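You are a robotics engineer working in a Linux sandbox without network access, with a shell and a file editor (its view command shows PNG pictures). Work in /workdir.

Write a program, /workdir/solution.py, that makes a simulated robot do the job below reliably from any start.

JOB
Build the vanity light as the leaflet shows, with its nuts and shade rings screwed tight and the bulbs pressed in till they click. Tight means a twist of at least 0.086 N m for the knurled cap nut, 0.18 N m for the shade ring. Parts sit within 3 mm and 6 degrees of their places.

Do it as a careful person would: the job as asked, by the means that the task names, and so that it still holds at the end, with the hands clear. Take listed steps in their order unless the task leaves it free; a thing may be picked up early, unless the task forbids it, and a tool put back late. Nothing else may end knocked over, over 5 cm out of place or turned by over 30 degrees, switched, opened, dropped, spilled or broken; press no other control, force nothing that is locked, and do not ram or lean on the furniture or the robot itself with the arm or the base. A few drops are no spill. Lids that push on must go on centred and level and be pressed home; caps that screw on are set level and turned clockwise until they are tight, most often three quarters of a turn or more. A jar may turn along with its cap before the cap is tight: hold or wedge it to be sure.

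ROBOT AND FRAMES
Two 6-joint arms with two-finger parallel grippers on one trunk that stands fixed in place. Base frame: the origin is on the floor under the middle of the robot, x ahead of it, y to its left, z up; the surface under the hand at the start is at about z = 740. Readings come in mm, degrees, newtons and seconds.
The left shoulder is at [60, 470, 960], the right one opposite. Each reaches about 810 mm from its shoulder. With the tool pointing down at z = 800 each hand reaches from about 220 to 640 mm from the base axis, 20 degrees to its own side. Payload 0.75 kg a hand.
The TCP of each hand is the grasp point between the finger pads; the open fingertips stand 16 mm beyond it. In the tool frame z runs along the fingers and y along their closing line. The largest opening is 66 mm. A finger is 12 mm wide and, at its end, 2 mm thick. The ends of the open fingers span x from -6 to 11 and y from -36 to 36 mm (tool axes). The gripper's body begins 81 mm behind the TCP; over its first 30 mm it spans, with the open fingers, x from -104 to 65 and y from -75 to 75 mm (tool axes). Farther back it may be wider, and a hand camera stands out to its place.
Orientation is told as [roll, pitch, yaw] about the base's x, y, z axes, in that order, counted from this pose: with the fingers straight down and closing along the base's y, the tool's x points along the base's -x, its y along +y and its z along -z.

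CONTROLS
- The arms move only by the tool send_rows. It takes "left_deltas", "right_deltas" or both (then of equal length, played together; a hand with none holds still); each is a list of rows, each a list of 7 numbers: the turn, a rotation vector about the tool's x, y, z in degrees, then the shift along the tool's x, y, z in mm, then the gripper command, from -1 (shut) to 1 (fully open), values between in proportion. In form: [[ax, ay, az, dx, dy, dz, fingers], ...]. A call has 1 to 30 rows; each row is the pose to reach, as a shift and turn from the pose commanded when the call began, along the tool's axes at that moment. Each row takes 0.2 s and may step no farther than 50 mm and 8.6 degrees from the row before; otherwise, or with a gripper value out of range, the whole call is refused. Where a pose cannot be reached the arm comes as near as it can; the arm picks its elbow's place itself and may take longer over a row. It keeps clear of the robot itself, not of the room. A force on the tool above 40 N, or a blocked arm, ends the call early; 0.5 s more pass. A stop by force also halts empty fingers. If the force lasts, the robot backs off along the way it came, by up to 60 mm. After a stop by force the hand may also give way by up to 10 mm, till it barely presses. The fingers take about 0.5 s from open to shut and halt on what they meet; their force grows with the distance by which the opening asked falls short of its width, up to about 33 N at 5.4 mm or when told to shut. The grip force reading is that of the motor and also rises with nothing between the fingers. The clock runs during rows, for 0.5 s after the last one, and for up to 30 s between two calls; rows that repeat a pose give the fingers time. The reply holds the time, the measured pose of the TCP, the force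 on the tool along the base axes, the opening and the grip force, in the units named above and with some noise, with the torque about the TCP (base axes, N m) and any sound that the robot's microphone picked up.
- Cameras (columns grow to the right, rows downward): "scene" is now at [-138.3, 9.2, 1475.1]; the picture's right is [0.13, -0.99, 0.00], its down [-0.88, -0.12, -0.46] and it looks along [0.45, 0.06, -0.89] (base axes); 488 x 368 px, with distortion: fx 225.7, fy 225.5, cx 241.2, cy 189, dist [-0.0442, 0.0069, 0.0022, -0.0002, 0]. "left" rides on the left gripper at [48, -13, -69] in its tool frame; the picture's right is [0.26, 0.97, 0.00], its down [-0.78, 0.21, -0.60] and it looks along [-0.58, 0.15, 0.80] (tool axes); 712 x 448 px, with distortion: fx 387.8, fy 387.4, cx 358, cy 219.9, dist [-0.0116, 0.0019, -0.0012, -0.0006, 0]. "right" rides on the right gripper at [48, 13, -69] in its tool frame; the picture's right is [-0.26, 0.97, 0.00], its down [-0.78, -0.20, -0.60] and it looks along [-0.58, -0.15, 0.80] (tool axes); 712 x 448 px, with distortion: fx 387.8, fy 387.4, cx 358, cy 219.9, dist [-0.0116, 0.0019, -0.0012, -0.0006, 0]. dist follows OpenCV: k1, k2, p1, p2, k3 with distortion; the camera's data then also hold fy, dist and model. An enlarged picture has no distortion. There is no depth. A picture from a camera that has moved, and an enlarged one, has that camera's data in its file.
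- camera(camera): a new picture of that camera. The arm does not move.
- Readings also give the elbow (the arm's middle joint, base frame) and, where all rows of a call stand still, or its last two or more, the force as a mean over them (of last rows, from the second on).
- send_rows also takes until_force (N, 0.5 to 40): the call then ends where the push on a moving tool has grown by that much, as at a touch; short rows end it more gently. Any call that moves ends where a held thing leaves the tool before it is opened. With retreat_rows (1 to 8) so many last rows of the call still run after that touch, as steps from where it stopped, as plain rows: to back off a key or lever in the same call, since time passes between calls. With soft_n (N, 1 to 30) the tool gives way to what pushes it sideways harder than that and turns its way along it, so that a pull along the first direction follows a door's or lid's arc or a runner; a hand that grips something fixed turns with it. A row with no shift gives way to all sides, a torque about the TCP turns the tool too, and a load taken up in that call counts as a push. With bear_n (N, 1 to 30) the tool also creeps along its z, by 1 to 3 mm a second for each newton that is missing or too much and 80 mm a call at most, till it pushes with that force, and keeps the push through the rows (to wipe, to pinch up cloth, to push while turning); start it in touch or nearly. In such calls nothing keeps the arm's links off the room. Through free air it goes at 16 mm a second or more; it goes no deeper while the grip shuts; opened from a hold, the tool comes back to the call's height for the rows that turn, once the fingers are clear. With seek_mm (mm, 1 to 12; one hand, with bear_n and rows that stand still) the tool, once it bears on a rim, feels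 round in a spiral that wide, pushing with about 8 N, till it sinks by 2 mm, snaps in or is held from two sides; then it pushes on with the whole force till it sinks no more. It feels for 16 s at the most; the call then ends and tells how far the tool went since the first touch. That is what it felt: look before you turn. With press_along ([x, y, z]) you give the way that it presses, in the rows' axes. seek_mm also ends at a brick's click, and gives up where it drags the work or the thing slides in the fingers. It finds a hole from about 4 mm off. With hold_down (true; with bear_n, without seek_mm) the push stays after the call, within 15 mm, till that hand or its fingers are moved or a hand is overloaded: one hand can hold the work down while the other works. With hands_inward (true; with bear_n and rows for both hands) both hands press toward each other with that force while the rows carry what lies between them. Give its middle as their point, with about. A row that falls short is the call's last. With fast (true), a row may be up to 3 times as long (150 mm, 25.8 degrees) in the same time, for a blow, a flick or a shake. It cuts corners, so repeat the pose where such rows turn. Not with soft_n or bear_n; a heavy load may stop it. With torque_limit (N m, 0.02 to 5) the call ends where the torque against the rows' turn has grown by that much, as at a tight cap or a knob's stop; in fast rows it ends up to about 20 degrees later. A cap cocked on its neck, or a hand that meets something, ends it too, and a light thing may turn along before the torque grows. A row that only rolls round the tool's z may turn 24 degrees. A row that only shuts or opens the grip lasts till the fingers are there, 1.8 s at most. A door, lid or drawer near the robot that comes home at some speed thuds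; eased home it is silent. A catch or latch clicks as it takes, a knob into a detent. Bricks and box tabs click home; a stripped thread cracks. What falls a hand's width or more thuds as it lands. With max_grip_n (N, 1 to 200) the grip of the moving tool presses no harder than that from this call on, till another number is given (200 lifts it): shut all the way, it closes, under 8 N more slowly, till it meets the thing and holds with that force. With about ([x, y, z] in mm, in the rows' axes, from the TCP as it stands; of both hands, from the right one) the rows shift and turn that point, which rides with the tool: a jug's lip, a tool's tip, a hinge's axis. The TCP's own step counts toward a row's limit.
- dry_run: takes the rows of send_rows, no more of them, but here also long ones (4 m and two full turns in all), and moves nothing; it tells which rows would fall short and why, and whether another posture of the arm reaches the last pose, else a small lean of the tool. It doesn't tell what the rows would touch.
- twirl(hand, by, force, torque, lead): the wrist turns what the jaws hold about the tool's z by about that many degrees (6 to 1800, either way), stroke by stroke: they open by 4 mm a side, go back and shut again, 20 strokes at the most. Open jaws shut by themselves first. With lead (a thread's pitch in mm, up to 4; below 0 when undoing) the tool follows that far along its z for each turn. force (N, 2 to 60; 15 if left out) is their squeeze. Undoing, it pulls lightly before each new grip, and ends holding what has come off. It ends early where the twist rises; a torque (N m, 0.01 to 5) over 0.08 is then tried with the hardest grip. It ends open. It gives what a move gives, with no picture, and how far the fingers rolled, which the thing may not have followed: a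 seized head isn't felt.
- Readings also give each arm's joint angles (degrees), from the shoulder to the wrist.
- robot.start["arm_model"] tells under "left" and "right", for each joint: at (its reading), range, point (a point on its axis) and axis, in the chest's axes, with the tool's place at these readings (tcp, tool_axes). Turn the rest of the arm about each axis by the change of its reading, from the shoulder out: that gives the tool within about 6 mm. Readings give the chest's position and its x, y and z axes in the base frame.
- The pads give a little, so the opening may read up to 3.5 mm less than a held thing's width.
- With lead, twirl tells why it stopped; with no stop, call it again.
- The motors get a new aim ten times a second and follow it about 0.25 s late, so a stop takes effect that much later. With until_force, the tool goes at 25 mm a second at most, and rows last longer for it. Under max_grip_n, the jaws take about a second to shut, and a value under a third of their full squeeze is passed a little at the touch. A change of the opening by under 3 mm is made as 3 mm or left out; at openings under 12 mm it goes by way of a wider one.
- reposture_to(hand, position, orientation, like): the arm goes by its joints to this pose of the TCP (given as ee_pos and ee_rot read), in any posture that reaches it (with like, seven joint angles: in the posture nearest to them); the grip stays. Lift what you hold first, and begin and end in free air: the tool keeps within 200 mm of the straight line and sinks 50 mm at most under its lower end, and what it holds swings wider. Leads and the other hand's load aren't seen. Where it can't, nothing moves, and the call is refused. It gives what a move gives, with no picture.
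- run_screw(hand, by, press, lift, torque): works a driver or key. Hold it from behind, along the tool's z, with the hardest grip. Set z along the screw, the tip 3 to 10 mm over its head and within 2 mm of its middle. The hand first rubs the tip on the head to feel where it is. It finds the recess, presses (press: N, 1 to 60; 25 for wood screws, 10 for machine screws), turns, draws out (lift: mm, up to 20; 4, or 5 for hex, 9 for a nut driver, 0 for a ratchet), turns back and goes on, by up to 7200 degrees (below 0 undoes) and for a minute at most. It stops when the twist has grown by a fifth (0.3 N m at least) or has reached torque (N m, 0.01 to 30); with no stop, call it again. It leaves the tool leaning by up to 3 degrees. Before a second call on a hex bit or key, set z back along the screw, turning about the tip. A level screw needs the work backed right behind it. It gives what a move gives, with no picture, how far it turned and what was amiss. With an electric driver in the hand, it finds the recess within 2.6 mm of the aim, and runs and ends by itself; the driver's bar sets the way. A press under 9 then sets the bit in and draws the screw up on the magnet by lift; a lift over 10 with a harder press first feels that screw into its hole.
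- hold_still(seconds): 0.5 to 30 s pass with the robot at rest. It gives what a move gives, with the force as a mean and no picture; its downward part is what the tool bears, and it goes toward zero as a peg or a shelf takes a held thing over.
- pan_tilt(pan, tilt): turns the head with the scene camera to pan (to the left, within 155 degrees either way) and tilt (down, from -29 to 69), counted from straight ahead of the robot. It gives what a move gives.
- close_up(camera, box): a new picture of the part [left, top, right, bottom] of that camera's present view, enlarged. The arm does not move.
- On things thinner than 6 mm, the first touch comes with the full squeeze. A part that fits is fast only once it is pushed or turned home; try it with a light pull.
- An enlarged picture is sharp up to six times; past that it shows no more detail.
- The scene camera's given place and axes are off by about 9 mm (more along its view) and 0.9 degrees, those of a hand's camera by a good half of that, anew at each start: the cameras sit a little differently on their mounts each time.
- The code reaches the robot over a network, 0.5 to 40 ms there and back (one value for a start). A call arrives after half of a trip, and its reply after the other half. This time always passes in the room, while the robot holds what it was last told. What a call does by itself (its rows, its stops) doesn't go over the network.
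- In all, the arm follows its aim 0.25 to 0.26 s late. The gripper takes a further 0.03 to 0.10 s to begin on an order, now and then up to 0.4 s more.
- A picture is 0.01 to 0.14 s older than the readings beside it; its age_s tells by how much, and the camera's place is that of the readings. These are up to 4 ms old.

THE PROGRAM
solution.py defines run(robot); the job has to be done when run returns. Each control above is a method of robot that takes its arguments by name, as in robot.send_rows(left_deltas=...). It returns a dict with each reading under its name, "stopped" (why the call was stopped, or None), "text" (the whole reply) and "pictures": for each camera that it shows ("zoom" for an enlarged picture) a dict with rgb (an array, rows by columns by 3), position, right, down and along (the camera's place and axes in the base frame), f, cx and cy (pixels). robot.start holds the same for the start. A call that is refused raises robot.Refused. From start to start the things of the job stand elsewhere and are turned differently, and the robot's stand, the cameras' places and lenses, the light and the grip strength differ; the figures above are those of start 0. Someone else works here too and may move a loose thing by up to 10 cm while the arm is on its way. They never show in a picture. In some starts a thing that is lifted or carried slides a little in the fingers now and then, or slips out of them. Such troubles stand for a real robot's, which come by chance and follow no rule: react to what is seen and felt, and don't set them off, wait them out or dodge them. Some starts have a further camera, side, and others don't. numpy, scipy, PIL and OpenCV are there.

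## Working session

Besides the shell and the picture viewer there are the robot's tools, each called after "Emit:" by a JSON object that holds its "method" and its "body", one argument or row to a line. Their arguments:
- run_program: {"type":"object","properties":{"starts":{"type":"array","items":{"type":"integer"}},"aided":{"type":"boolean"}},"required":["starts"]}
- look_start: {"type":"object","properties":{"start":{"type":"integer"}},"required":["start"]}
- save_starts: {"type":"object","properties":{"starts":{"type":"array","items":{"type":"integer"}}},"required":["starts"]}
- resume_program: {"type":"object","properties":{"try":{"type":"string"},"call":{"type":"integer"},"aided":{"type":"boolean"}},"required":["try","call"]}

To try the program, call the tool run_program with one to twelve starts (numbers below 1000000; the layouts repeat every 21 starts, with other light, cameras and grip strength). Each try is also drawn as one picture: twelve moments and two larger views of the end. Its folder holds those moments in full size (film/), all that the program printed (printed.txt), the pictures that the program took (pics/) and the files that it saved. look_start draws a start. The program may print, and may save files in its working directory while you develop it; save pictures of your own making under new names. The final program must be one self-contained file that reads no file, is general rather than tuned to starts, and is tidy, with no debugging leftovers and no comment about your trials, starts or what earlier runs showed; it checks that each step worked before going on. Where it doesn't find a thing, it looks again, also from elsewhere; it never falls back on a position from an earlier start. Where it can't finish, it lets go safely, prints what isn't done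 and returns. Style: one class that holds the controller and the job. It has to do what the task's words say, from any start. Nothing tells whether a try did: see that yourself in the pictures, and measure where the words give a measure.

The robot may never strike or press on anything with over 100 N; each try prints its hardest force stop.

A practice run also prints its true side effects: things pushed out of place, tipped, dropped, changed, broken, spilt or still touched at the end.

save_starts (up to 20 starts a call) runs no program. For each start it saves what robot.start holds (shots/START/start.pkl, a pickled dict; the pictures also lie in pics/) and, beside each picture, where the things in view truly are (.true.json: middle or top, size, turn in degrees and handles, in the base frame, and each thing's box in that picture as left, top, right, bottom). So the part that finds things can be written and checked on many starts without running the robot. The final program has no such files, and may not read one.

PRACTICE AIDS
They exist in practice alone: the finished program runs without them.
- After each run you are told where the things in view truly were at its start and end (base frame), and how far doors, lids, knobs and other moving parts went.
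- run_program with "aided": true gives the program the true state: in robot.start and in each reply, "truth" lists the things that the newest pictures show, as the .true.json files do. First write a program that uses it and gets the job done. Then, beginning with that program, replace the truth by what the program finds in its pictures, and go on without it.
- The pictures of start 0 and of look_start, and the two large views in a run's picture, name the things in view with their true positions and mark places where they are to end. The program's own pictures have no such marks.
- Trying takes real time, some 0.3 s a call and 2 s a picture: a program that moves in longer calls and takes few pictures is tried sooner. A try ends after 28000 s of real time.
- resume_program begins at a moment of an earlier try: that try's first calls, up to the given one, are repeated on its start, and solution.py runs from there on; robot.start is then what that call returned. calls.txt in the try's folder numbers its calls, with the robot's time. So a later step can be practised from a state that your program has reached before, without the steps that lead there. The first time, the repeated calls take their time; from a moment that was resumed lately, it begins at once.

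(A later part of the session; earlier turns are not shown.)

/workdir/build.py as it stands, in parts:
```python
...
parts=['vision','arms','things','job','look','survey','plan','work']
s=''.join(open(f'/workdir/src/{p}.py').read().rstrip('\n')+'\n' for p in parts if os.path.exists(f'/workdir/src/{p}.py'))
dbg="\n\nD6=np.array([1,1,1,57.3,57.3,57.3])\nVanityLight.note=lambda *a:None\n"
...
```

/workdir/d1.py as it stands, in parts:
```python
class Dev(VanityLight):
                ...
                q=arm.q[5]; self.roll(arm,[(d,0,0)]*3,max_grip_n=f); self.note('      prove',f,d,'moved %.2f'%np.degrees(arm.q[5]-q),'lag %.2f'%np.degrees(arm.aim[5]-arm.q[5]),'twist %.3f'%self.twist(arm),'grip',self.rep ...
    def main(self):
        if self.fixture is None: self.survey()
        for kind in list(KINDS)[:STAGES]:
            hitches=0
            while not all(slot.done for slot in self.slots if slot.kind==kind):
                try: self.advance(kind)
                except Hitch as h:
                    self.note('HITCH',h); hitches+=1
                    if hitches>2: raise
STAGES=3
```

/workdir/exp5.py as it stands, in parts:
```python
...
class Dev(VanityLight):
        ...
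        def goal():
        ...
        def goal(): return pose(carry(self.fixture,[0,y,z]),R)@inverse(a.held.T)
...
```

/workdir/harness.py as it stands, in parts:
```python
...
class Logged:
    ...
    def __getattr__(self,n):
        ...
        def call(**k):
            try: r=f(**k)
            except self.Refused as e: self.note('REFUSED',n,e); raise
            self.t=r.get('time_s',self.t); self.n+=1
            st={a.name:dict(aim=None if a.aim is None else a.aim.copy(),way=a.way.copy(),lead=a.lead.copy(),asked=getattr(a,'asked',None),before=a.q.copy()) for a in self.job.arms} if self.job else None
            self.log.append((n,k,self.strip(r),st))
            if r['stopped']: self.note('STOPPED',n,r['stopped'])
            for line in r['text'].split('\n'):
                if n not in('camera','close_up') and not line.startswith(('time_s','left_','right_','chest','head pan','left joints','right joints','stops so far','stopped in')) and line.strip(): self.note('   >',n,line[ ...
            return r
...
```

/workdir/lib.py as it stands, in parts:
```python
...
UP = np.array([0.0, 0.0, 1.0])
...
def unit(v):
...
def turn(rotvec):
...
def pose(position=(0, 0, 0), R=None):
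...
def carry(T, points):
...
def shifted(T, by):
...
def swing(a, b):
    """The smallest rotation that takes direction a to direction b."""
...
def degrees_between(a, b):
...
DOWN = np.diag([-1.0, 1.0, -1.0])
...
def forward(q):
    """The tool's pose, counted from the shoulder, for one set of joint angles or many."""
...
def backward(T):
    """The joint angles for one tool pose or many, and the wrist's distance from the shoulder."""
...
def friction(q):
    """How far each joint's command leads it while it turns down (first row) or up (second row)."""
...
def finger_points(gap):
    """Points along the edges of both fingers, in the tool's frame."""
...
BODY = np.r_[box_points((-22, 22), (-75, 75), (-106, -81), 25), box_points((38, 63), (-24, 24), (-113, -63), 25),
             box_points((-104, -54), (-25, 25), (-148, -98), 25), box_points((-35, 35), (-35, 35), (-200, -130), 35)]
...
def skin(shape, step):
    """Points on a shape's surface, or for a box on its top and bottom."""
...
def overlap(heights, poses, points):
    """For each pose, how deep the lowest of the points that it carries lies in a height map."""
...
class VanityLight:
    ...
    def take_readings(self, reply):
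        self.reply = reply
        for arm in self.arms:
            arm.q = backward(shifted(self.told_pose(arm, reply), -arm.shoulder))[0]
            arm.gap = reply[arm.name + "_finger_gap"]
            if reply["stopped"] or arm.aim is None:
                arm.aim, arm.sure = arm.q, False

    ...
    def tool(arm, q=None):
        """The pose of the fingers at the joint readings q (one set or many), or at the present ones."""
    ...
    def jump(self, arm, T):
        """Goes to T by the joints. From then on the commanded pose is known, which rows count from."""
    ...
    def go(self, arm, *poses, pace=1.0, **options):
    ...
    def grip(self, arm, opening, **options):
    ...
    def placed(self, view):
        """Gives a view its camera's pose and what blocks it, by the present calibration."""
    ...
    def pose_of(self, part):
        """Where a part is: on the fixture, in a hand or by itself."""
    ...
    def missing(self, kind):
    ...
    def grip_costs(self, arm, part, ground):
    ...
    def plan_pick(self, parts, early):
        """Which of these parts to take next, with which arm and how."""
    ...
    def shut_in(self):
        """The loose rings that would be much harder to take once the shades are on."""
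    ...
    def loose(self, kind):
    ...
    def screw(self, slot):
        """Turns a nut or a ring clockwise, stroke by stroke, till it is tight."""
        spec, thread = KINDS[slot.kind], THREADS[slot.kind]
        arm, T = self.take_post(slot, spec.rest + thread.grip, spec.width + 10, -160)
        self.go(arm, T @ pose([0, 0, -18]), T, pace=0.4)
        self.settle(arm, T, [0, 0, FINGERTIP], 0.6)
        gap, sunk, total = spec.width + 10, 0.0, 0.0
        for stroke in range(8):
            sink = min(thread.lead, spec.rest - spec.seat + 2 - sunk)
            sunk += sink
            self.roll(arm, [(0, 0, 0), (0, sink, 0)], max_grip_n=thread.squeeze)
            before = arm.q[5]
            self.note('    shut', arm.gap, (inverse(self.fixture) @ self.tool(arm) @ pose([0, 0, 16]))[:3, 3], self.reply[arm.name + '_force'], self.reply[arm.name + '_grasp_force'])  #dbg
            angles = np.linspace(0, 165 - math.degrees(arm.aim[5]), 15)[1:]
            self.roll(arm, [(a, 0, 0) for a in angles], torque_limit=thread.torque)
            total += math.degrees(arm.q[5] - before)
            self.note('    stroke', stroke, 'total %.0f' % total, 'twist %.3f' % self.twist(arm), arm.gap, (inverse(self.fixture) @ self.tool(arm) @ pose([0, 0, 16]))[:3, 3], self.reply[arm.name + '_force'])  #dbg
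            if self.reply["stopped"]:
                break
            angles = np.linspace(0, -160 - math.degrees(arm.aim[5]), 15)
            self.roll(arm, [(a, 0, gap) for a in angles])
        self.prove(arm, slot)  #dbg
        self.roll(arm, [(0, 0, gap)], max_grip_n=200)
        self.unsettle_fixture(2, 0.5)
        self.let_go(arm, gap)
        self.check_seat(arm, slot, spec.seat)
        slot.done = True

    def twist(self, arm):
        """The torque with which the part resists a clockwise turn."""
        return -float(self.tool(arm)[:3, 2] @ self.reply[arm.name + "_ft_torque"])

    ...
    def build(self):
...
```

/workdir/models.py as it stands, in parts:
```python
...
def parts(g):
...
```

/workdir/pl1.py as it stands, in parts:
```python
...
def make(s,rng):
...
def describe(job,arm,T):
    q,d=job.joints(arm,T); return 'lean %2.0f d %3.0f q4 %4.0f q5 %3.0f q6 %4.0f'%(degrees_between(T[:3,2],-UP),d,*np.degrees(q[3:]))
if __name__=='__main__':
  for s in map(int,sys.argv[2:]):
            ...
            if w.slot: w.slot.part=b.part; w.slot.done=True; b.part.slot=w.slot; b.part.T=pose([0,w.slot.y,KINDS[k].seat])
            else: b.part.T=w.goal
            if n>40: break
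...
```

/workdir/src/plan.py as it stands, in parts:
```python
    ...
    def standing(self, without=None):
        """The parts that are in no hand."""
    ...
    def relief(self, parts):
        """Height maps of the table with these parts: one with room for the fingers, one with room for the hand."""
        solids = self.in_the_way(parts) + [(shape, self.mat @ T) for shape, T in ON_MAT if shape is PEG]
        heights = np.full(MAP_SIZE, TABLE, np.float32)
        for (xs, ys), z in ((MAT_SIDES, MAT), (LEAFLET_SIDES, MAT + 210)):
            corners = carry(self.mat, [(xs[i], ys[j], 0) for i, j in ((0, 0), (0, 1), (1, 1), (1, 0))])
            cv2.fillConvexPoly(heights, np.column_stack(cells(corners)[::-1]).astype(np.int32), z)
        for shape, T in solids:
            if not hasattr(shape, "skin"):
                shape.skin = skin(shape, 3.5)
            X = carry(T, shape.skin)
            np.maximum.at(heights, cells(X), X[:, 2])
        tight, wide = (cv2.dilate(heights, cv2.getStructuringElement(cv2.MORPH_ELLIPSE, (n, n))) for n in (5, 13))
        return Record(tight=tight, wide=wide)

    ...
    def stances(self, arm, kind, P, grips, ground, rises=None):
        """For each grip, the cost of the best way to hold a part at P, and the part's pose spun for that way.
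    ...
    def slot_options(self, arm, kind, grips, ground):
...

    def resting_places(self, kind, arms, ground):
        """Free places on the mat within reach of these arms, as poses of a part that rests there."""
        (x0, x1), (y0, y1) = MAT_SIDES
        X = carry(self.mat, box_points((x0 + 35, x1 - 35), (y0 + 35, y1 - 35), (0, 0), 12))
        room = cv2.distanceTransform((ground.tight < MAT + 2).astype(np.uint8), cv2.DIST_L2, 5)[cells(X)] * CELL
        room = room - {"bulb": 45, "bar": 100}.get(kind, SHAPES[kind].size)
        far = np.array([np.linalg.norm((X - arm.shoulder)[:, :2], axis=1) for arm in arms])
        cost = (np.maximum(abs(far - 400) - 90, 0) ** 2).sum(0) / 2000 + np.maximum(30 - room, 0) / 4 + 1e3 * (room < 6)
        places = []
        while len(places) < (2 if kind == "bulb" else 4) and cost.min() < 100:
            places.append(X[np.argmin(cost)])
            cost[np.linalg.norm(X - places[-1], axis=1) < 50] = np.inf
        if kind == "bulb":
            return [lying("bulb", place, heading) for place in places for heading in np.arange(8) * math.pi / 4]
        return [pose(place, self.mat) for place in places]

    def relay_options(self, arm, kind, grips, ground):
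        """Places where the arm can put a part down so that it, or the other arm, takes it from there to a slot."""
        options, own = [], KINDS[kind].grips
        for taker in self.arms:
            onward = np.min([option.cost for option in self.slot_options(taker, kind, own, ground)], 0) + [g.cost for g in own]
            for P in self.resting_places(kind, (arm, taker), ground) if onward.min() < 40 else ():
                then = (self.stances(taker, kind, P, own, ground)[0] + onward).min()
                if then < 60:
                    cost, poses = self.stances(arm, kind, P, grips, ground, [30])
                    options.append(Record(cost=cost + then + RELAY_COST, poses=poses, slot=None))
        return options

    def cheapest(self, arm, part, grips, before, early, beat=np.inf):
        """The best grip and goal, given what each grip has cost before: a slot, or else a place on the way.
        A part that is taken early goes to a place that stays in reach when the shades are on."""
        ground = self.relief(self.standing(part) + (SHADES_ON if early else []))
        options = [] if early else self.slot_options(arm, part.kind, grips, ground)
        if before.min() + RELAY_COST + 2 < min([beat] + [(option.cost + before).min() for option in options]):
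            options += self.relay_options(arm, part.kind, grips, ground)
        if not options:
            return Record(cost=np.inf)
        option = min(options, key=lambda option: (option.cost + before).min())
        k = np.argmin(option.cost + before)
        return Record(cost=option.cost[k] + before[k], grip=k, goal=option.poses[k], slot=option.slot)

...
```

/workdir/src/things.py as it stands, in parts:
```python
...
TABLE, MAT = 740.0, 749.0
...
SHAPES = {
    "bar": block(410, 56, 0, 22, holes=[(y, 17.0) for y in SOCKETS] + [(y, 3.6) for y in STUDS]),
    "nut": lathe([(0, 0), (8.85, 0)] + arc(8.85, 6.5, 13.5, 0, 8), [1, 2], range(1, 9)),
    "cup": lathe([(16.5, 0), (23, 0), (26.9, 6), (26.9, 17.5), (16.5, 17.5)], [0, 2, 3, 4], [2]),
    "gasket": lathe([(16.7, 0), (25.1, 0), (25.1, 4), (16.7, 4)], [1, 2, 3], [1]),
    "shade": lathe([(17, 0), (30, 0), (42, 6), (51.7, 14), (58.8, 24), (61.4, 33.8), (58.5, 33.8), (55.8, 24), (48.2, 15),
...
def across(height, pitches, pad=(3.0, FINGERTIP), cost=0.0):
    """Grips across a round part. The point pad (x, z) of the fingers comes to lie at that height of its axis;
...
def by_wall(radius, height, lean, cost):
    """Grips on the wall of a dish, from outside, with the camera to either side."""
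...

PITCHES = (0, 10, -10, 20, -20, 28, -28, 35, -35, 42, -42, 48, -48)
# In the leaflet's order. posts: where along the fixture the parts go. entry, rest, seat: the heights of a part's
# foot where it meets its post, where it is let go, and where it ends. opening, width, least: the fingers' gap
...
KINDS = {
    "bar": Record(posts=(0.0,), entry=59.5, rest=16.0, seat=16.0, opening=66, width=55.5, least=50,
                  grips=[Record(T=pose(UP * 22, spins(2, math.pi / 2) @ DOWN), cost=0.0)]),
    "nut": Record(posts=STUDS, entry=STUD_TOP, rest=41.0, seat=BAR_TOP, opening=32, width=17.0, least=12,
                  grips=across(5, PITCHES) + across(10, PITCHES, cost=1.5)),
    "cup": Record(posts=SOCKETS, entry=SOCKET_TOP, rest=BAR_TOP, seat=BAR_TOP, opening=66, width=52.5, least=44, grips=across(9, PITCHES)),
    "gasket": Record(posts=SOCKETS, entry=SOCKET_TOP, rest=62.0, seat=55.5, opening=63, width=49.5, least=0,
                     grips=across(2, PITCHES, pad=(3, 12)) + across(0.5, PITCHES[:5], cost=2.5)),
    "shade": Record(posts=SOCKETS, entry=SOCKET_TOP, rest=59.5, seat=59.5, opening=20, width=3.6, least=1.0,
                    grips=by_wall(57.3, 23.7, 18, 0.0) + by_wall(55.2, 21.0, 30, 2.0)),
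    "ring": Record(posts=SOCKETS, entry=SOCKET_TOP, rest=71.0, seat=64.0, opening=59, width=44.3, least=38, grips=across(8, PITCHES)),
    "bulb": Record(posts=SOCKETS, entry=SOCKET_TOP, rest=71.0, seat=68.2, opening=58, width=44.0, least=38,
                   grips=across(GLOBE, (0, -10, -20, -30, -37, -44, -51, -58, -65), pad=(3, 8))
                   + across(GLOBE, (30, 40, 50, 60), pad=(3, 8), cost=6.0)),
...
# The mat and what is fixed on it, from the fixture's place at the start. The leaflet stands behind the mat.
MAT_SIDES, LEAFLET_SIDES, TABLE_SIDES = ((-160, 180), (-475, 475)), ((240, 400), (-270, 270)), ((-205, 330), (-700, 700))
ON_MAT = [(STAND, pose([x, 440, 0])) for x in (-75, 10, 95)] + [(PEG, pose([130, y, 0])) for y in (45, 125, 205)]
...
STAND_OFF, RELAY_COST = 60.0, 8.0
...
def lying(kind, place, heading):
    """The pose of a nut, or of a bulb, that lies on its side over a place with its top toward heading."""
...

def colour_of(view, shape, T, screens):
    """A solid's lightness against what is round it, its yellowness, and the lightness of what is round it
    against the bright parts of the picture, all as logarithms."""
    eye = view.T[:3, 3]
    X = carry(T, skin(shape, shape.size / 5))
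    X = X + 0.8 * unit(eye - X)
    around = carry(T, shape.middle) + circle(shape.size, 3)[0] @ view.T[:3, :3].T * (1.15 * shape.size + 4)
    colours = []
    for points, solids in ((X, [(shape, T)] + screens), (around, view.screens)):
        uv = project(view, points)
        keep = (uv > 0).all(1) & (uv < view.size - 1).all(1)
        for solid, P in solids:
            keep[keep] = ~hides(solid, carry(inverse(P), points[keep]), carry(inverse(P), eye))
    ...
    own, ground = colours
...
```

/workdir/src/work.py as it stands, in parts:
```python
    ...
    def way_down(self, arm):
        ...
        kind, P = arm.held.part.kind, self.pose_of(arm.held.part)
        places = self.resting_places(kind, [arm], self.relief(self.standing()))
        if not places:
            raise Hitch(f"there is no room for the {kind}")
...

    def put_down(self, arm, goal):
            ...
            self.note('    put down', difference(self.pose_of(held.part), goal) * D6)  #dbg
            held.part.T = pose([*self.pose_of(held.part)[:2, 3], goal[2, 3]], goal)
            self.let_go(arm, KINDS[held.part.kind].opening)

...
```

```bash
cd /workdir && python3 - <<'E'
import re
def sub(f,a,b,n=1):
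    s=open(f).read(); assert s.count(a)>=1,(f,a); open(f,'w').write(s.replace(a,b) if n==0 else s.replace(a,b,n))
T='src/things.py'; P='src/plan.py'; W='src/work.py'
sub(T,"PITCHES = (0, 10, -10, 20, -20, 28, -28, 35, -35, 42, -42, 48, -48)",
"PITCHES = (0, 10, -10, 20, -20, 28, -28, 35, -35, 42, -42, 48, -48)\nSTEEP = (55, -55, 62, -62, 69, -69)")
sub(T,"grips=across(5, PITCHES) + across(10, PITCHES, cost=1.5)),",
"grips=across(5, PITCHES) + across(10, PITCHES, cost=1.5) + across(7, STEEP, (3, 13), 1.0)\n                  + across(7, [side * pitch for pitch in range(80, 131, 10) for side in (1, -1)], (3, 13), 1.0)),")
sub(T,"least=44, grips=across(9, PITCHES)),","least=44,\n                  grips=across(9, PITCHES) + across(9, STEEP, cost=1.0)),")
sub(T,"least=38, grips=across(8, PITCHES)),","least=38,\n                   grips=across(8, PITCHES) + across(12, PITCHES[5:] + STEEP, cost=1.5)),")
sub(T,"by_wall(55.2, 21.0, 30, 2.0)),","by_wall(55.2, 21.0, 30, 2.0) + by_wall(55.2, 22.0, 42, 6.0)),")
sub(T,"(0, -10, -20, -30, -37, -44, -51, -58, -65), pad=(3, 8))","(0, -10, -20, -30, -37, -44, -51, -58, -65, -77, -90, -102, -114), pad=(3, 8))")
sub(T,"((240, 400), (-270, 270))","((252, 420), (-222, 222))")
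sub(P,"""        for (xs, ys), z in ((MAT_SIDES, MAT), (LEAFLET_SIDES, MAT + 210)):
""","""        (front, back), width = LEAFLET_SIDES
        for (xs, ys), z in [(MAT_SIDES, MAT)] + [(((x, back), width), MAT + 1.8 * (x - front)) for x in range(front, back - 20, 8)]:
""")
sub(T,"def colour_of(",'''def lean_of(T):
    """How far a tool's pose leans from pointing straight down, in degrees."""
    return degrees_between(T[:3, 2], -UP)


def tipped(kind, grip):
    """A part's pose over its resting one when it is let go. It may tip a little, so that the hand leans less."""
    tilt = math.radians(np.clip(lean_of(grip.T) - 35, 0, 25))
    return pose(UP * SHAPES[kind].P[1, 0] * math.sin(tilt), turn(unit(np.cross(grip.T[:3, 2], -UP)) * tilt))


def colour_of(''')
sub(P,'''    def resting_places(self, kind, arms, ground):
        """Free places on the mat within reach of these arms, as poses of a part that rests there."""''',
'''    def resting_places(self, kind, arms, ground, lie=False):
        """Free places on the mat within reach of these arms, as poses of a part that stands or lies there."""''')
sub(P,'''(2 if kind == "bulb" else 4)''','''(2 if lie else 4)''')
sub(P,'''        if kind == "bulb":
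            return [lying("bulb", place, heading)''','''        if lie:
            return [lying(kind, place, heading)''')
sub(P,'''        options, own = [], KINDS[kind].grips
        for taker in self.arms:
            onward = np.min([option.cost for option in self.slot_options(taker, kind, own, ground)], 0) + [g.cost for g in own]
            for P in self.resting_places(kind, (arm, taker), ground) if onward.min() < 40 else ():
                then = (self.stances(taker, kind, P, own, ground)[0] + onward).min()
                if then < 60:
                    cost, poses = self.stances(arm, kind, P, grips, ground, [30])
                    options.append(Record(cost=cost + then + RELAY_COST, poses=poses, slot=None))
        return options
''','''        options, own = [], KINDS[kind].grips
        lie = kind == "bulb" or min(lean_of(grip.T) for grip in grips) > 74
        tips = np.array([pose() if lie else tipped(kind, grip) for grip in grips])
        grips = [Record(T=tip @ grip.T) for tip, grip in zip(tips, grips)]
        for taker in self.arms:
            onward = np.min([option.cost for option in self.slot_options(taker, kind, own, ground)], 0) + [g.cost for g in own]
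            useful = [grip for grip, cost in zip(own, onward) if cost < 40]
            for P in self.resting_places(kind, (arm, taker), ground, lie) if useful else ():
                then = (self.stances(taker, kind, P, useful, ground)[0] + onward[onward < 40]).min()
                if then < 60:
                    cost, poses = self.stances(arm, kind, P, grips, ground, [30])
                    options.append(Record(cost=cost + then + RELAY_COST, poses=poses @ tips, slot=None))
        return options
''')
sub(P,'''        options = [] if early else self.slot_options(arm, part.kind, grips, ground)
''','''        chosen = np.flatnonzero(before < before.min() + 20)
        grips, before = [grips[k] for k in chosen], before[chosen]
        options = [] if early else self.slot_options(arm, part.kind, grips, ground)
''')
sub(P,"grip=k, goal","grip=chosen[k], goal")
sub(W,"places = self.resting_places(kind, [arm], self.relief(self.standing()))","places = self.resting_places(kind, [arm], self.relief(self.standing()), kind == \"bulb\")")
sub(W,'''            held.part.T = pose([*self.pose_of(held.part)[:2, 3], goal[2, 3]], goal)
''','''            P = self.pose_of(held.part)
            held.part.T = pose([*P[:2, 3], MAT], swing(P[:3, 2], UP) @ P[:3, :3]) if goal[2, 2] > 0.8 else pose([*P[:2, 3], goal[2, 3]], goal)
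''')
sub('pl1.py',"            else: b.part.T=w.goal","            else: b.part.T=pose([*w.goal[:2,3],MAT]) if w.goal[2,2]>.8 else w.goal")
E
python3 build.py lib && (python3 pl1.py 16 $(seq 0 9) > /tmp/a.txt & python3 pl1.py 16 $(seq 10 19) > /tmp/b.txt; wait; cat /tmp/a.txt /tmp/b.txt | cut -c1-190 | sed 's/  */ /g')
```

```text
0 nut right cost 18.2 at [ 269. -254.] pick lean 22 d 259 q4 -57 q5 26 q6 -116 | RELAY [318. 55.] lean 55 d 509 q4 -73 q5 53 q6 120 0.2s
0 picks 21 parts 16 time 2.8
1 picks 21 parts 16 time 3.4
2 picks 21 parts 16 time 3.3
3 ring right cost 17.6 at [ 673. -129.] pick lean 42 d 563 q4 -19 q5 24 q6 26 | RELAY [368. 64.] lean 35 d 531 q4 -41 q5 41 q6 76 0.3s
3 picks 20 parts 16 time 2.3
4 nut right cost 42.7 at [628. -53.] pick lean 36 d 585 q4 -3 q5 35 q6 -115 | RELAY [318. -15.] lean 20 d 465 q4 20 q5 34 q6 131 0.2s
4 ring left cost 16.0 at [570. 16.] pick lean 42 d 551 q4 -37 q5 26 q6 51 | RELAY [318. 31.] lean 35 d 523 q4 36 q5 70 q6 -120 0.7s
4 picks 20 parts 16 time 3.7
5 ring right cost 17.1 at [611. -47.] pick lean 35 d 574 q4 3 q5 34 q6 -5 | RELAY [318. 62.] lean 35 d 512 q4 -45 q5 41 q6 85 0.5s
5 picks 20 parts 17 time 2.2
6 ring left cost 23.3 at [673. 71.] pick lean 48 d 581 q4 31 q5 24 q6 -40 | RELAY [368. 176.] lean 35 d 486 q4 28 q5 75 q6 -140 0.4s
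6 picks 22 parts 16 time 2.7
7 bulb left cost 17.8 at [656. 429.] pick lean 27 d 550 q4 -7 q5 37 q6 37 | RELAY [306. 300.] lean 27 d 330 q4 36 q5 47 q6 -115 0.2s
7 picks 21 parts 17 time 2.0
8 ring right cost 16.1 at [ 685. -106.] pick lean 42 d 583 q4 -0 q5 27 q6 1 | slot -140 lean 42 d 499 q4 -50 q5 34 q6 76 0.0s
8 bulb left cost 17.3 at [643. 510.] pick lean 27 d 546 q4 12 q5 38 q6 -2 | RELAY [412. 445.] lean 27 d 392 q4 28 q5 57 q6 -118 0.2s
8 picks 20 parts 16 time 2.1
9 ring NO PLAN
9 bulb left cost 23.0 at [627. 732.] pick lean 29 d 554 q4 23 q5 41 q6 42 | slot 140 lean 77 d 507 q4 -63 q5 102 q6 134 0.2s
9 picks 20 parts 17 time 2.6
10 shade right cost 18.0 at [625. -87.] pick lean 18 d 569 q4 8 q5 55 q6 90 | RELAY [318. 24.] lean 30 d 522 q4 35 q5 61 q6 -13 0.0s
10 picks 19 parts 16 time 2.1
11 shade left cost 16.1 at [639. 2.] pick lean 35 d 572 q4 -12 q5 36 q6 98 | slot 140 lean 42 d 531 q4 23 q5 100 q6 -58 0.0s
11 picks 17 parts 16 time 1.8
12 bulb left cost 19.8 at [676. 512.] pick lean 32 d 563 q4 18 q5 37 q6 6 | RELAY [412. 445.] lean 27 d 392 q4 28 q5 57 q6 -118 0.2s
12 picks 24 parts 18 time 3.5
13 picks 20 parts 16 time 2.6
14 picks 20 parts 16 time 2.6
15 picks 20 parts 16 time 2.6
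16 picks 19 parts 16 time 2.3
17 picks 20 parts 16 time 2.5
18 picks 20 parts 16 time 2.9
19 nut right cost 22.8 at [657. -99.] pick lean 35 d 586 q4 -13 q5 38 q6 22 | RELAY [318. 57.] lean 35 d 530 q4 43 q5 51 q6 -93 0.1s
19 ring right cost 32.5 at [630. -16.] pick lean 58 d 571 q4 73 q5 22 q6 -69 | RELAY [318. 57.] lean 44 d 517 q4 -56 q5 50 q6 103 0.2s
19 picks 22 parts 16 time 3.5
```

```bash
cd /workdir && cat > pl2.py <<'E'
from pl1 import *
s=int(sys.argv[1]); job=make(s,np.random.default_rng(s))
for p in job.parts:
    if p.kind in('bar','nut','cup','gasket'):
        sl=next(x for x in job.slots if x.kind==p.kind and not x.part); sl.part=p; p.slot=sl; sl.done=True; p.T=pose([0,sl.y,KINDS[p.kind].seat])
p=max(job.loose(sys.argv[2]),key=lambda p:min(np.linalg.norm(p.T[:3,3]-a.shoulder) for a in job.arms)); print(p.T[:3,3],p.T[:3,2])
g=job.relief(job.standing(p))
for arm in job.arms:
    c,P=job.grip_costs(arm,p,g)
    for k in np.argsort(c)[:5]:
        if np.isfinite(c[k]):
            T=P[k]@KINDS[p.kind].grips[k].T
            print(arm.name,k,'%.1f'%c[k],describe(job,arm,T),'touch',overlap(g.tight,T,finger_points(59)).round(),'knock',overlap(g.wide,T,BODY).round())
print([r.T[:2,3] for r in job.shut_in()])
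b=job.plan_pick([p],True); print(b.cost)
E
python3 pl2.py 9 ring; python3 pl2.py 19 ring
```

```text
[675.17  69.   748.98] [0.39 0.   0.92]
[array([604., 150.])]
inf
[629.81 -16.   747.73] [0.33 0.   0.95]
right 26 156.0 lean 58 d 571 q4   73 q5  22 q6  -69 touch 10.0 knock 36.0
right 25 189.1 lean 58 d 568 q4   76 q5  22 q6  108 touch 15.0 knock 31.0
[array([545.,  99.])]
167.63214615507835
```

```bash
cd /workdir && cat > sub.py <<'E'
def sub(f,a,b):
    f='/workdir/src/'+f+'.py' if '.' not in f else f
    s=open(f).read(); assert s.count(a)==1,(f,s.count(a),a); open(f,'w').write(s.replace(a,b))
E
python3 - <<'E'
from sub import sub
sub('arms',"[-170, -100, 8, -120, 18, -170]","[-170, -100, 8, -120, 11, -170]")
sub('things',"STEEP = (55, -55, 62, -62, 69, -69)","STEEP = [side * pitch for pitch in (53, 58, 62, 66, 70) for side in (1, -1)]")
E
python3 build.py lib; python3 pl2.py 9 ring; python3 pl2.py 19 ring; python3 pl2.py 6 ring
```

```text
Traceback (most recent call last):
  File "/workdir/pl2.py", line 1, in <module>
    from pl1 import *
  File "/workdir/pl1.py", line 1, in <module>
    from lib import *
  File "/workdir/lib.py", line 559, in <module>
    grips=across(8, PITCHES) + across(12, PITCHES[5:] + STEEP, cost=1.5)),
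                                          ~~~~~~~~~~~~^~~~~~~
TypeError: can only concatenate tuple (not "list") to tuple
Traceback (most recent call last):
  File "/workdir/pl2.py", line 1, in <module>
    from pl1 import *
  File "/workdir/pl1.py", line 1, in <module>
    from lib import *
  File "/workdir/lib.py", line 559, in <module>
    grips=across(8, PITCHES) + across(12, PITCHES[5:] + STEEP, cost=1.5)),
                                          ~~~~~~~~~~~~^~~~~~~
TypeError: can only concatenate tuple (not "list") to tuple
Traceback (most recent call last):
  File "/workdir/pl2.py", line 1, in <module>
    from pl1 import *
  File "/workdir/pl1.py", line 1, in <module>
    from lib import *
  File "/workdir/lib.py", line 559, in <module>
    grips=across(8, PITCHES) + across(12, PITCHES[5:] + STEEP, cost=1.5)),
                                          ~~~~~~~~~~~~^~~~~~~
TypeError: can only concatenate tuple (not "list") to tuple
```

```bash
cd /workdir && python3 - <<'E'
from sub import sub
sub('things',"STEEP = [side * pitch for pitch in (53, 58, 62, 66, 70) for side in (1, -1)]","STEEP = (53, -53, 58, -58, 62, -62, 66, -66, 70, -70)")
E
python3 build.py lib; python3 pl2.py 9 ring; python3 pl2.py 19 ring; python3 pl2.py 6 ring
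```

```text
[675.17  69.   748.98] [0.39 0.   0.92]
left 30 30.6 lean 49 d 582 q4   20 q5  21 q6  -36 touch -10.0 knock 4.0
left 29 128.5 lean 49 d 579 q4   22 q5  20 q6  142 touch -10.0 knock 31.0
[array([604., 150.]), array([675.17,  69.  ])]
42.155916176199064
[629.81 -16.   747.73] [0.33 0.   0.95]
right 23 50.9 lean 45 d 585 q4   24 q5  28 q6  165 touch -2.0 knock 9.0
right 26 69.2 lean 46 d 580 q4   -1 q5  22 q6   15 touch -10.0 knock 15.0
right 28 84.5 lean 48 d 581 q4  -33 q5  24 q6   51 touch 3.0 knock 18.0
right 25 89.4 lean 46 d 577 q4   -2 q5  20 q6 -165 touch -5.0 knock 20.0
right 27 109.4 lean 55 d 573 q4   64 q5  24 q6  120 touch 11.0 knock 23.0
[array([545.,  99.])]
61.42312468609437
[673.   71.  749.2] [0. 0. 1.]
left 20 17.8 lean 48 d 576 q4    9 q5  19 q6  -11 touch -8.0 knock -1.0
left 12 23.3 lean 48 d 576 q4    9 q5  18 q6  -11 touch -4.0 knock 3.0
left 22 42.1 lean 53 d 571 q4   50 q5  18 q6  -59 touch -7.0 knock 8.0
left 24 74.1 lean 58 d 566 q4  -76 q5  19 q6   88 touch -7.0 knock 17.0
left 19 77.0 lean 48 d 581 q4  -38 q5  27 q6 -131 touch -9.0 knock 17.0
[array([606., 150.]), array([673.,  71.])]
28.352175998814623
```

```bash
cd /workdir && cat > mock.py <<'E'
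"""dev: kinematic mock (no vision): python3 mock.py layouts..."""
from pl1 import *
class Mock:
    class Refused(Exception): pass
    def __init__(self,job):
        self.job=job; self.t=0; self.width=0; self.turns=0; self.calls=0; self.worst=[]; self.pics=0
        self.a={a.name:Record(q=a.q.copy(),aim=a.q.copy(),gap=66.,arm=a) for a in job.arms}
    def reply(self,stopped=None,text=''):
        r={'stopped':stopped,'text':text,'time_s':self.t}; self.calls+=1
        for n,s in self.a.items():
            T=shifted(forward(s.q),s.arm.shoulder); r[n+'_ee_pos']=T[:3,3]; r[n+'_ee_rot']=Rotation.from_matrix(T[:3,:3]@DOWN).as_euler('xyz',degrees=True)
            r[n+'_finger_gap']=s.gap; r[n+'_force']=r[n+'_ft_torque']=np.zeros(3); r[n+'_grasp_force']=0
        return r
    def move(self,s,T,ground=None):
        q,d=backward(T)
        if d>604: print('   FAR',d)
        if ground is not None:
            if abs(q-s.aim).max()>.6: print('   JUMP',np.degrees(q-s.aim).round(),np.degrees(q).round(),self.job.doing)
            if (abs(np.degrees(q))>[180,106,175,178,125,178]).any() or q[4]<.1: print('   LIMIT',np.degrees(q).round(),self.job.doing)
            for t in (.25,.5,.75,1):
                P=shifted(forward(s.q+(q-s.aim)*t),s.arm.shoulder); h=s.arm.held
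                self.worst.append((max(overlap(ground.tight,P,BODY)+5,overlap(ground.tight,P,finger_points(s.gap)) if self.job.doing[0]=='fly' else -99,overlap(ground.tight,P@h.T,skin(SHAPES[h.part.kind],8))-3 if h and self.job.doing[0]=='fly' else -99),self.job.doing,round(self.t)))
        s.aim=q; lo,hi=friction(q); s.q=np.clip(s.q,q-hi,q-lo)
    def send_rows(self,fast=False,torque_limit=None,**k):
        ground=self.job.relief(self.job.standing())
        for n,s in self.a.items():
            if n+'_deltas' not in k: continue
            rows=np.array(k[n+'_deltas'],float); assert len(rows)<=30 and abs(rows[:,6]).max()<=1
            R=np.vstack([np.zeros(7),rows]); tr=Rotation.from_rotvec(R[:,:3],degrees=True); da=np.degrees((tr[:-1].inv()*tr[1:]).magnitude()); ds=np.linalg.norm(np.diff(R[:,3:6],axis=0),axis=1)
            pure=(abs(R[:,[0,1,3,4,5]]).max()==0)
            if ds.max()>50*(3 if fast else 1) or da.max()>(24 if pure else 25.8 if fast else 8.6): print('   REFUSED',ds.max(),da.max(),self.job.doing)
            T0=forward(s.aim)
            for r in rows:
                self.move(s,T0@pose(r[3:6],turn(np.radians(r[:3]))),ground); want=(r[6]+1)*33
                g=max(want,self.width) if want<s.gap else want
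                if abs(g-s.gap)>5 and len(rows)<3: self.t+=.5
                s.gap=g
        self.t+=.2*len(rows)+.55
        if torque_limit:
            self.turns+=1
            if self.turns%3==0:
                for s in self.a.values(): s.aim=s.q.copy()
                return self.reply('torque')
        return self.reply(text='click')
    def reposture_to(self,hand,position,orientation):
        s=self.a[hand]; self.move(s,pose(np.array(position)-s.arm.shoulder,Rotation.from_euler('xyz',orientation,degrees=True).as_matrix()@DOWN)); self.t+=2
        return self.reply()
class M(VanityLight):
    doing=('',)
    def snap(self,arm,box=None):
        self.robot.pics+=1; return self.placed(Record(**vars(arm.lens),arm=arm,gap=arm.gap,q=arm.q))
    def sight_fixture(self,view,least=25): return True
    def fit_part(self,view,kind,guesses,*a,**k): return Record(T=guesses[0],worth=.9,score=.9,count=99)
    def pick(self,parts,early=False):
        self.robot.width=KINDS[parts[0].kind].width*(parts[0].kind!='gasket'); self.doing=('pick',parts[0].kind); super().pick(parts,early)
    def screw(self,slot): self.robot.width=KINDS[slot.kind].width; self.doing=('screw',slot.kind); super().screw(slot)
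    def press(self,slot): self.robot.width=0; self.doing=('press',); super().press(slot)
    def deliver(self,arm): self.doing=('deliver',arm.held.part.kind); super().deliver(arm)
    def fly(self,*a,**k):
        d=self.doing; self.doing=('fly',)+d
        try: super().fly(*a,**k)
        finally: self.doing=d
    def check_seat(self,arm,slot,height): self.snap(arm); slot.part.T=pose([0,slot.y,height],slot.part.T if slot.kind=='bar' else None)
    def prove(self,*a): pass
    def told(self,*a): return ''
    def note(self,*a):
        if a[0]=='HITCH' or VERB: print('  ',round(self.robot.t),*a)
VERB='-v' in sys.argv
if __name__=='__main__':
  for s in map(int,[a for a in sys.argv[1:] if a!='-v']):
    job=make(s,np.random.default_rng(s)); job.__class__=M; job.robot=Mock(job); t=time.time()
    if len(job.parts)<18:
        for k in ('ring','bulb'):
            while job.missing(k): job.parts.append(Record(kind=k,T=pose(carry(job.mat,[90,-20,0])) if k=='ring' else lying(k,carry(job.mat,[-100+100*job.missing(k),570,-9]),s),slot=None,failed=[]))
    for a,y in zip(job.arms,(200,-80)): job.jump(a,pose([235,y,1100],DOWN))
    try: job.build()
    except Hitch as h: print('FAILED',h)
    W={}
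    for w,d,tt in job.robot.worst:
        if w>W.get(d,(-1,))[0]: W[d]=(round(float(w)),tt)
    print(s,'robot s %.0f calls %d pics %d real %.0f'%(job.robot.t,job.robot.calls,job.robot.pics,time.time()-t),W)
E
(python3 mock.py 0 1 4 9 > /tmp/a.txt 2>&1 & python3 mock.py 11 12 19 3 > /tmp/b.txt 2>&1; wait; cat /tmp/a.txt /tmp/b.txt | cut -c1-260 | head -80)
```

```text
0 robot s 549 calls 344 pics 82 real 20 {('fly', 'deliver', 'bulb'): (-1, 486)}
1 robot s 542 calls 344 pics 82 real 17 {}
4 robot s 541 calls 336 pics 80 real 18 {}
9 robot s 514 calls 327 pics 78 real 15 {}
11 robot s 467 calls 295 pics 72 real 14 {}
12 robot s 556 calls 349 pics 82 real 17 {('pick', 'bulb'): (2, 479)}
19 robot s 547 calls 345 pics 82 real 15 {('fly', 'deliver', 'ring'): (2, 373)}
3 robot s 532 calls 335 pics 78 real 15 {('pick', 'ring'): (-1, 259), ('fly', 'deliver', 'shade'): (3, 306), ('fly', 'deliver', 'ring'): (2, 415)}
```

```bash
cd /workdir && python3 - <<'E'
from sub import sub
sub('harness.py',"            if r['stopped']: self.note","            if r.get('truth'): self.truth=r['truth']\n            if r['stopped']: self.note")
sub('d1.py',"    def main(self):","""    def true(self,kind,T):
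        name={'bar':'cover bar','nut':'cap nut','cup':'socket cup','gasket':'gasket','shade':'dish','ring':'shade ring','bulb':'bulb'}[kind]
        c=carry(T,SHAPES[kind].middle); L=[t for t in self.robot.__dict__.get('truth',[]) if name in t['name']]
        if L:
            t=min(L,key=lambda t:np.linalg.norm(c-t['centre'])); self.note('      TRUE',t['centre'],'tilt',t['tilt'],'ft',t['foot_top_z'],'est-true',(c-t['centre']).round(1))
    def check_seat(self,arm,slot,height):
        super().check_seat(arm,slot,height); self.true(slot.kind,self.pose_of(slot.part))
    def sight_part(self,arm,part,P):
        P=super().sight_part(arm,part,P); self.true(part.kind,P); return P
    def sight_load(self,view):
        r=super().sight_load(view); self.true(view.arm.held.part.kind,view.tool@view.arm.held.T); return r
    def main(self):""")
sub('d1.py',"STAGES=3","STAGES=7")
E
python3 build.py d1.py harness.py
```

```text
(no output)
```

Emit:
{"method": "run_program", "body": {
  "starts": [1,9],
  "aided": true
}}

```text
start 1: the program ran to its end; ended at 98 s after 75 calls; force stops 0; side effects: none; picture: runs/014_start1/film.png
truly, at the start (base frame, mm): lamp cover bar middle [317.0, 131.0, 760.0], turned 97.0 degrees; socket cup middle [277.0, -142.0, 756.0], turned 46.0 degrees; shade gasket middle [573.0, 355.0, 759.0], turned 90.0 degrees; frosted dish shade middle [370.0, 475.0, 766.0], turned 90.0 degrees; socket cup middle [335.0, -279.0, 758.0], turned -61.0 degrees; shade gasket middle [573.0, 275.0, 759.0], turned 90.0 degrees; frosted dish shade middle [540.0, 475.0, 766.0], turned 90.0 degrees; socket cup middle [442.0, -138.0, 758.0], turned 3.0 degrees; shade gasket middle [573.0, 195.0, 759.0], turned 90.0 degrees; frosted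 dish shade middle [563.0, -179.0, 766.0], turned 90.0 degrees; knurled cap nut middle [438.0, -202.0, 759.0], turned -164.0 degrees; knurled cap nut middle [376.0, -393.0, 750.0], turned 64.0 degrees; shade ring middle [588.0, 87.0, 759.0], turned -100.0 degrees; push-in bulb middle [449.0, 687.0, 759.0], turned -31.0 degrees; shade ring middle [573.0, 25.0, 759.0], turned 90.0 degrees; push-in bulb middle [565.0, 744.0, 759.0], turned 90.0 degrees
truly, at the end (base frame, mm): lamp cover bar middle [317.0, 131.0, 760.0], turned 97.0 degrees; socket cup middle [277.0, -142.0, 756.0], turned 46.0 degrees; shade gasket middle [573.0, 355.0, 759.0], turned 90.0 degrees; frosted dish shade middle [370.0, 475.0, 766.0], turned 90.0 degrees; socket cup middle [335.0, -279.0, 758.0], turned -61.0 degrees; shade gasket middle [573.0, 275.0, 759.0], turned 90.0 degrees; frosted dish shade middle [540.0, 475.0, 766.0], turned 90.0 degrees; socket cup middle [442.0, -138.0, 758.0], turned 3.0 degrees; shade gasket middle [573.0, 195.0, 759.0], turned 90.0 degrees; frosted dish shade middle [563.0, -179.0, 766.0], turned 90.0 degrees; knurled cap nut middle [438.0, -202.0, 759.0], turned -164.0 degrees; knurled cap nut middle [376.0, -393.0, 750.0], turned 64.0 degrees; shade ring middle [588.0, 87.0, 759.0], turned -100.0 degrees; push-in bulb middle [449.0, 687.0, 759.0], turned -31.0 degrees; shade ring middle [573.0, 25.0, 759.0], turned 90.0 degrees; push-in bulb middle [565.0, 744.0, 759.0], turned 90.0 degrees
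                          ~~~~~~^^^^^^^^^^^^
  File "solution.py", line 611, in tipped
    return pose(UP * SHAPES[kind].P[1, 0] * math.sin(tilt), turn(unit(np.cross(grip.T[:3, 2], -UP)) * tilt))
                     ^^^^^^^^^^^^^^
AttributeError: 'types.SimpleNamespace' object has no attribute 'P'

start 9: the program ran to its end; ended at 99 s after 71 calls; force stops 0; side effects: none; picture: runs/014_start9/film.png
truly, at the start (base frame, mm): lamp cover bar middle [377.0, 200.0, 760.0], turned -90.0 degrees; socket cup middle [363.0, -67.0, 758.0], turned 157.0 degrees; shade gasket middle [623.0, 405.0, 759.0], turned 90.0 degrees; frosted dish shade middle [420.0, 525.0, 766.0], turned 90.0 degrees; socket cup middle [327.0, -166.0, 756.0], turned -136.0 degrees; shade gasket middle [623.0, 325.0, 759.0], turned 90.0 degrees; frosted dish shade middle [590.0, 525.0, 766.0], turned 90.0 degrees; socket cup middle [457.0, -166.0, 758.0], turned -103.0 degrees; shade gasket middle [623.0, 245.0, 759.0], turned 90.0 degrees; frosted dish shade middle [670.0, -115.0, 766.0], turned 166.0 degrees; knurled cap nut middle [542.0, -162.0, 759.0], turned -10.0 degrees; knurled cap nut middle [440.0, -71.0, 759.0], turned -129.0 degrees; shade ring middle [549.0, -86.0, 759.0], turned -148.0 degrees; push-in bulb middle [661.0, 695.0, 763.0], turned 36.0 degrees; shade ring middle [604.0, 150.0, 759.0], turned 3.0 degrees; push-in bulb middle [330.0, 682.0, 765.0], turned 153.0 degrees
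truly, at the end (base frame, mm): lamp cover bar middle [377.0, 200.0, 760.0], turned -90.0 degrees; socket cup middle [363.0, -67.0, 758.0], turned 157.0 degrees; shade gasket middle [623.0, 405.0, 759.0], turned 90.0 degrees; frosted dish shade middle [420.0, 525.0, 766.0], turned 90.0 degrees; socket cup middle [327.0, -166.0, 756.0], turned -136.0 degrees; shade gasket middle [623.0, 325.0, 759.0], turned 90.0 degrees; frosted dish shade middle [590.0, 525.0, 766.0], turned 90.0 degrees; socket cup middle [457.0, -166.0, 758.0], turned -103.0 degrees; shade gasket middle [623.0, 245.0, 759.0], turned 90.0 degrees; frosted dish shade middle [670.0, -115.0, 766.0], turned 166.0 degrees; knurled cap nut middle [542.0, -162.0, 759.0], turned -10.0 degrees; knurled cap nut middle [440.0, -71.0, 759.0], turned -129.0 degrees; shade ring middle [549.0, -86.0, 759.0], turned -148.0 degrees; push-in bulb middle [661.0, 695.0, 763.0], turned 36.0 degrees; shade ring middle [604.0, 150.0, 759.0], turned 3.0 degrees; push-in bulb middle [330.0, 682.0, 765.0], turned 153.0 degrees
   ~~~~~~~~~~~~~~~^^^^^^^^^^^^^^^^^^^
  File "solution.py", line 1605, in sight_part
    P=super().sight_part(arm,part,P); self.true(part.kind,P); return P
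  File "solution.py", line 1352, in sight_part
    raise Hitch(f"the {kind} is not where it was")
<run_path>.Hitch: the bar is not where it was
```

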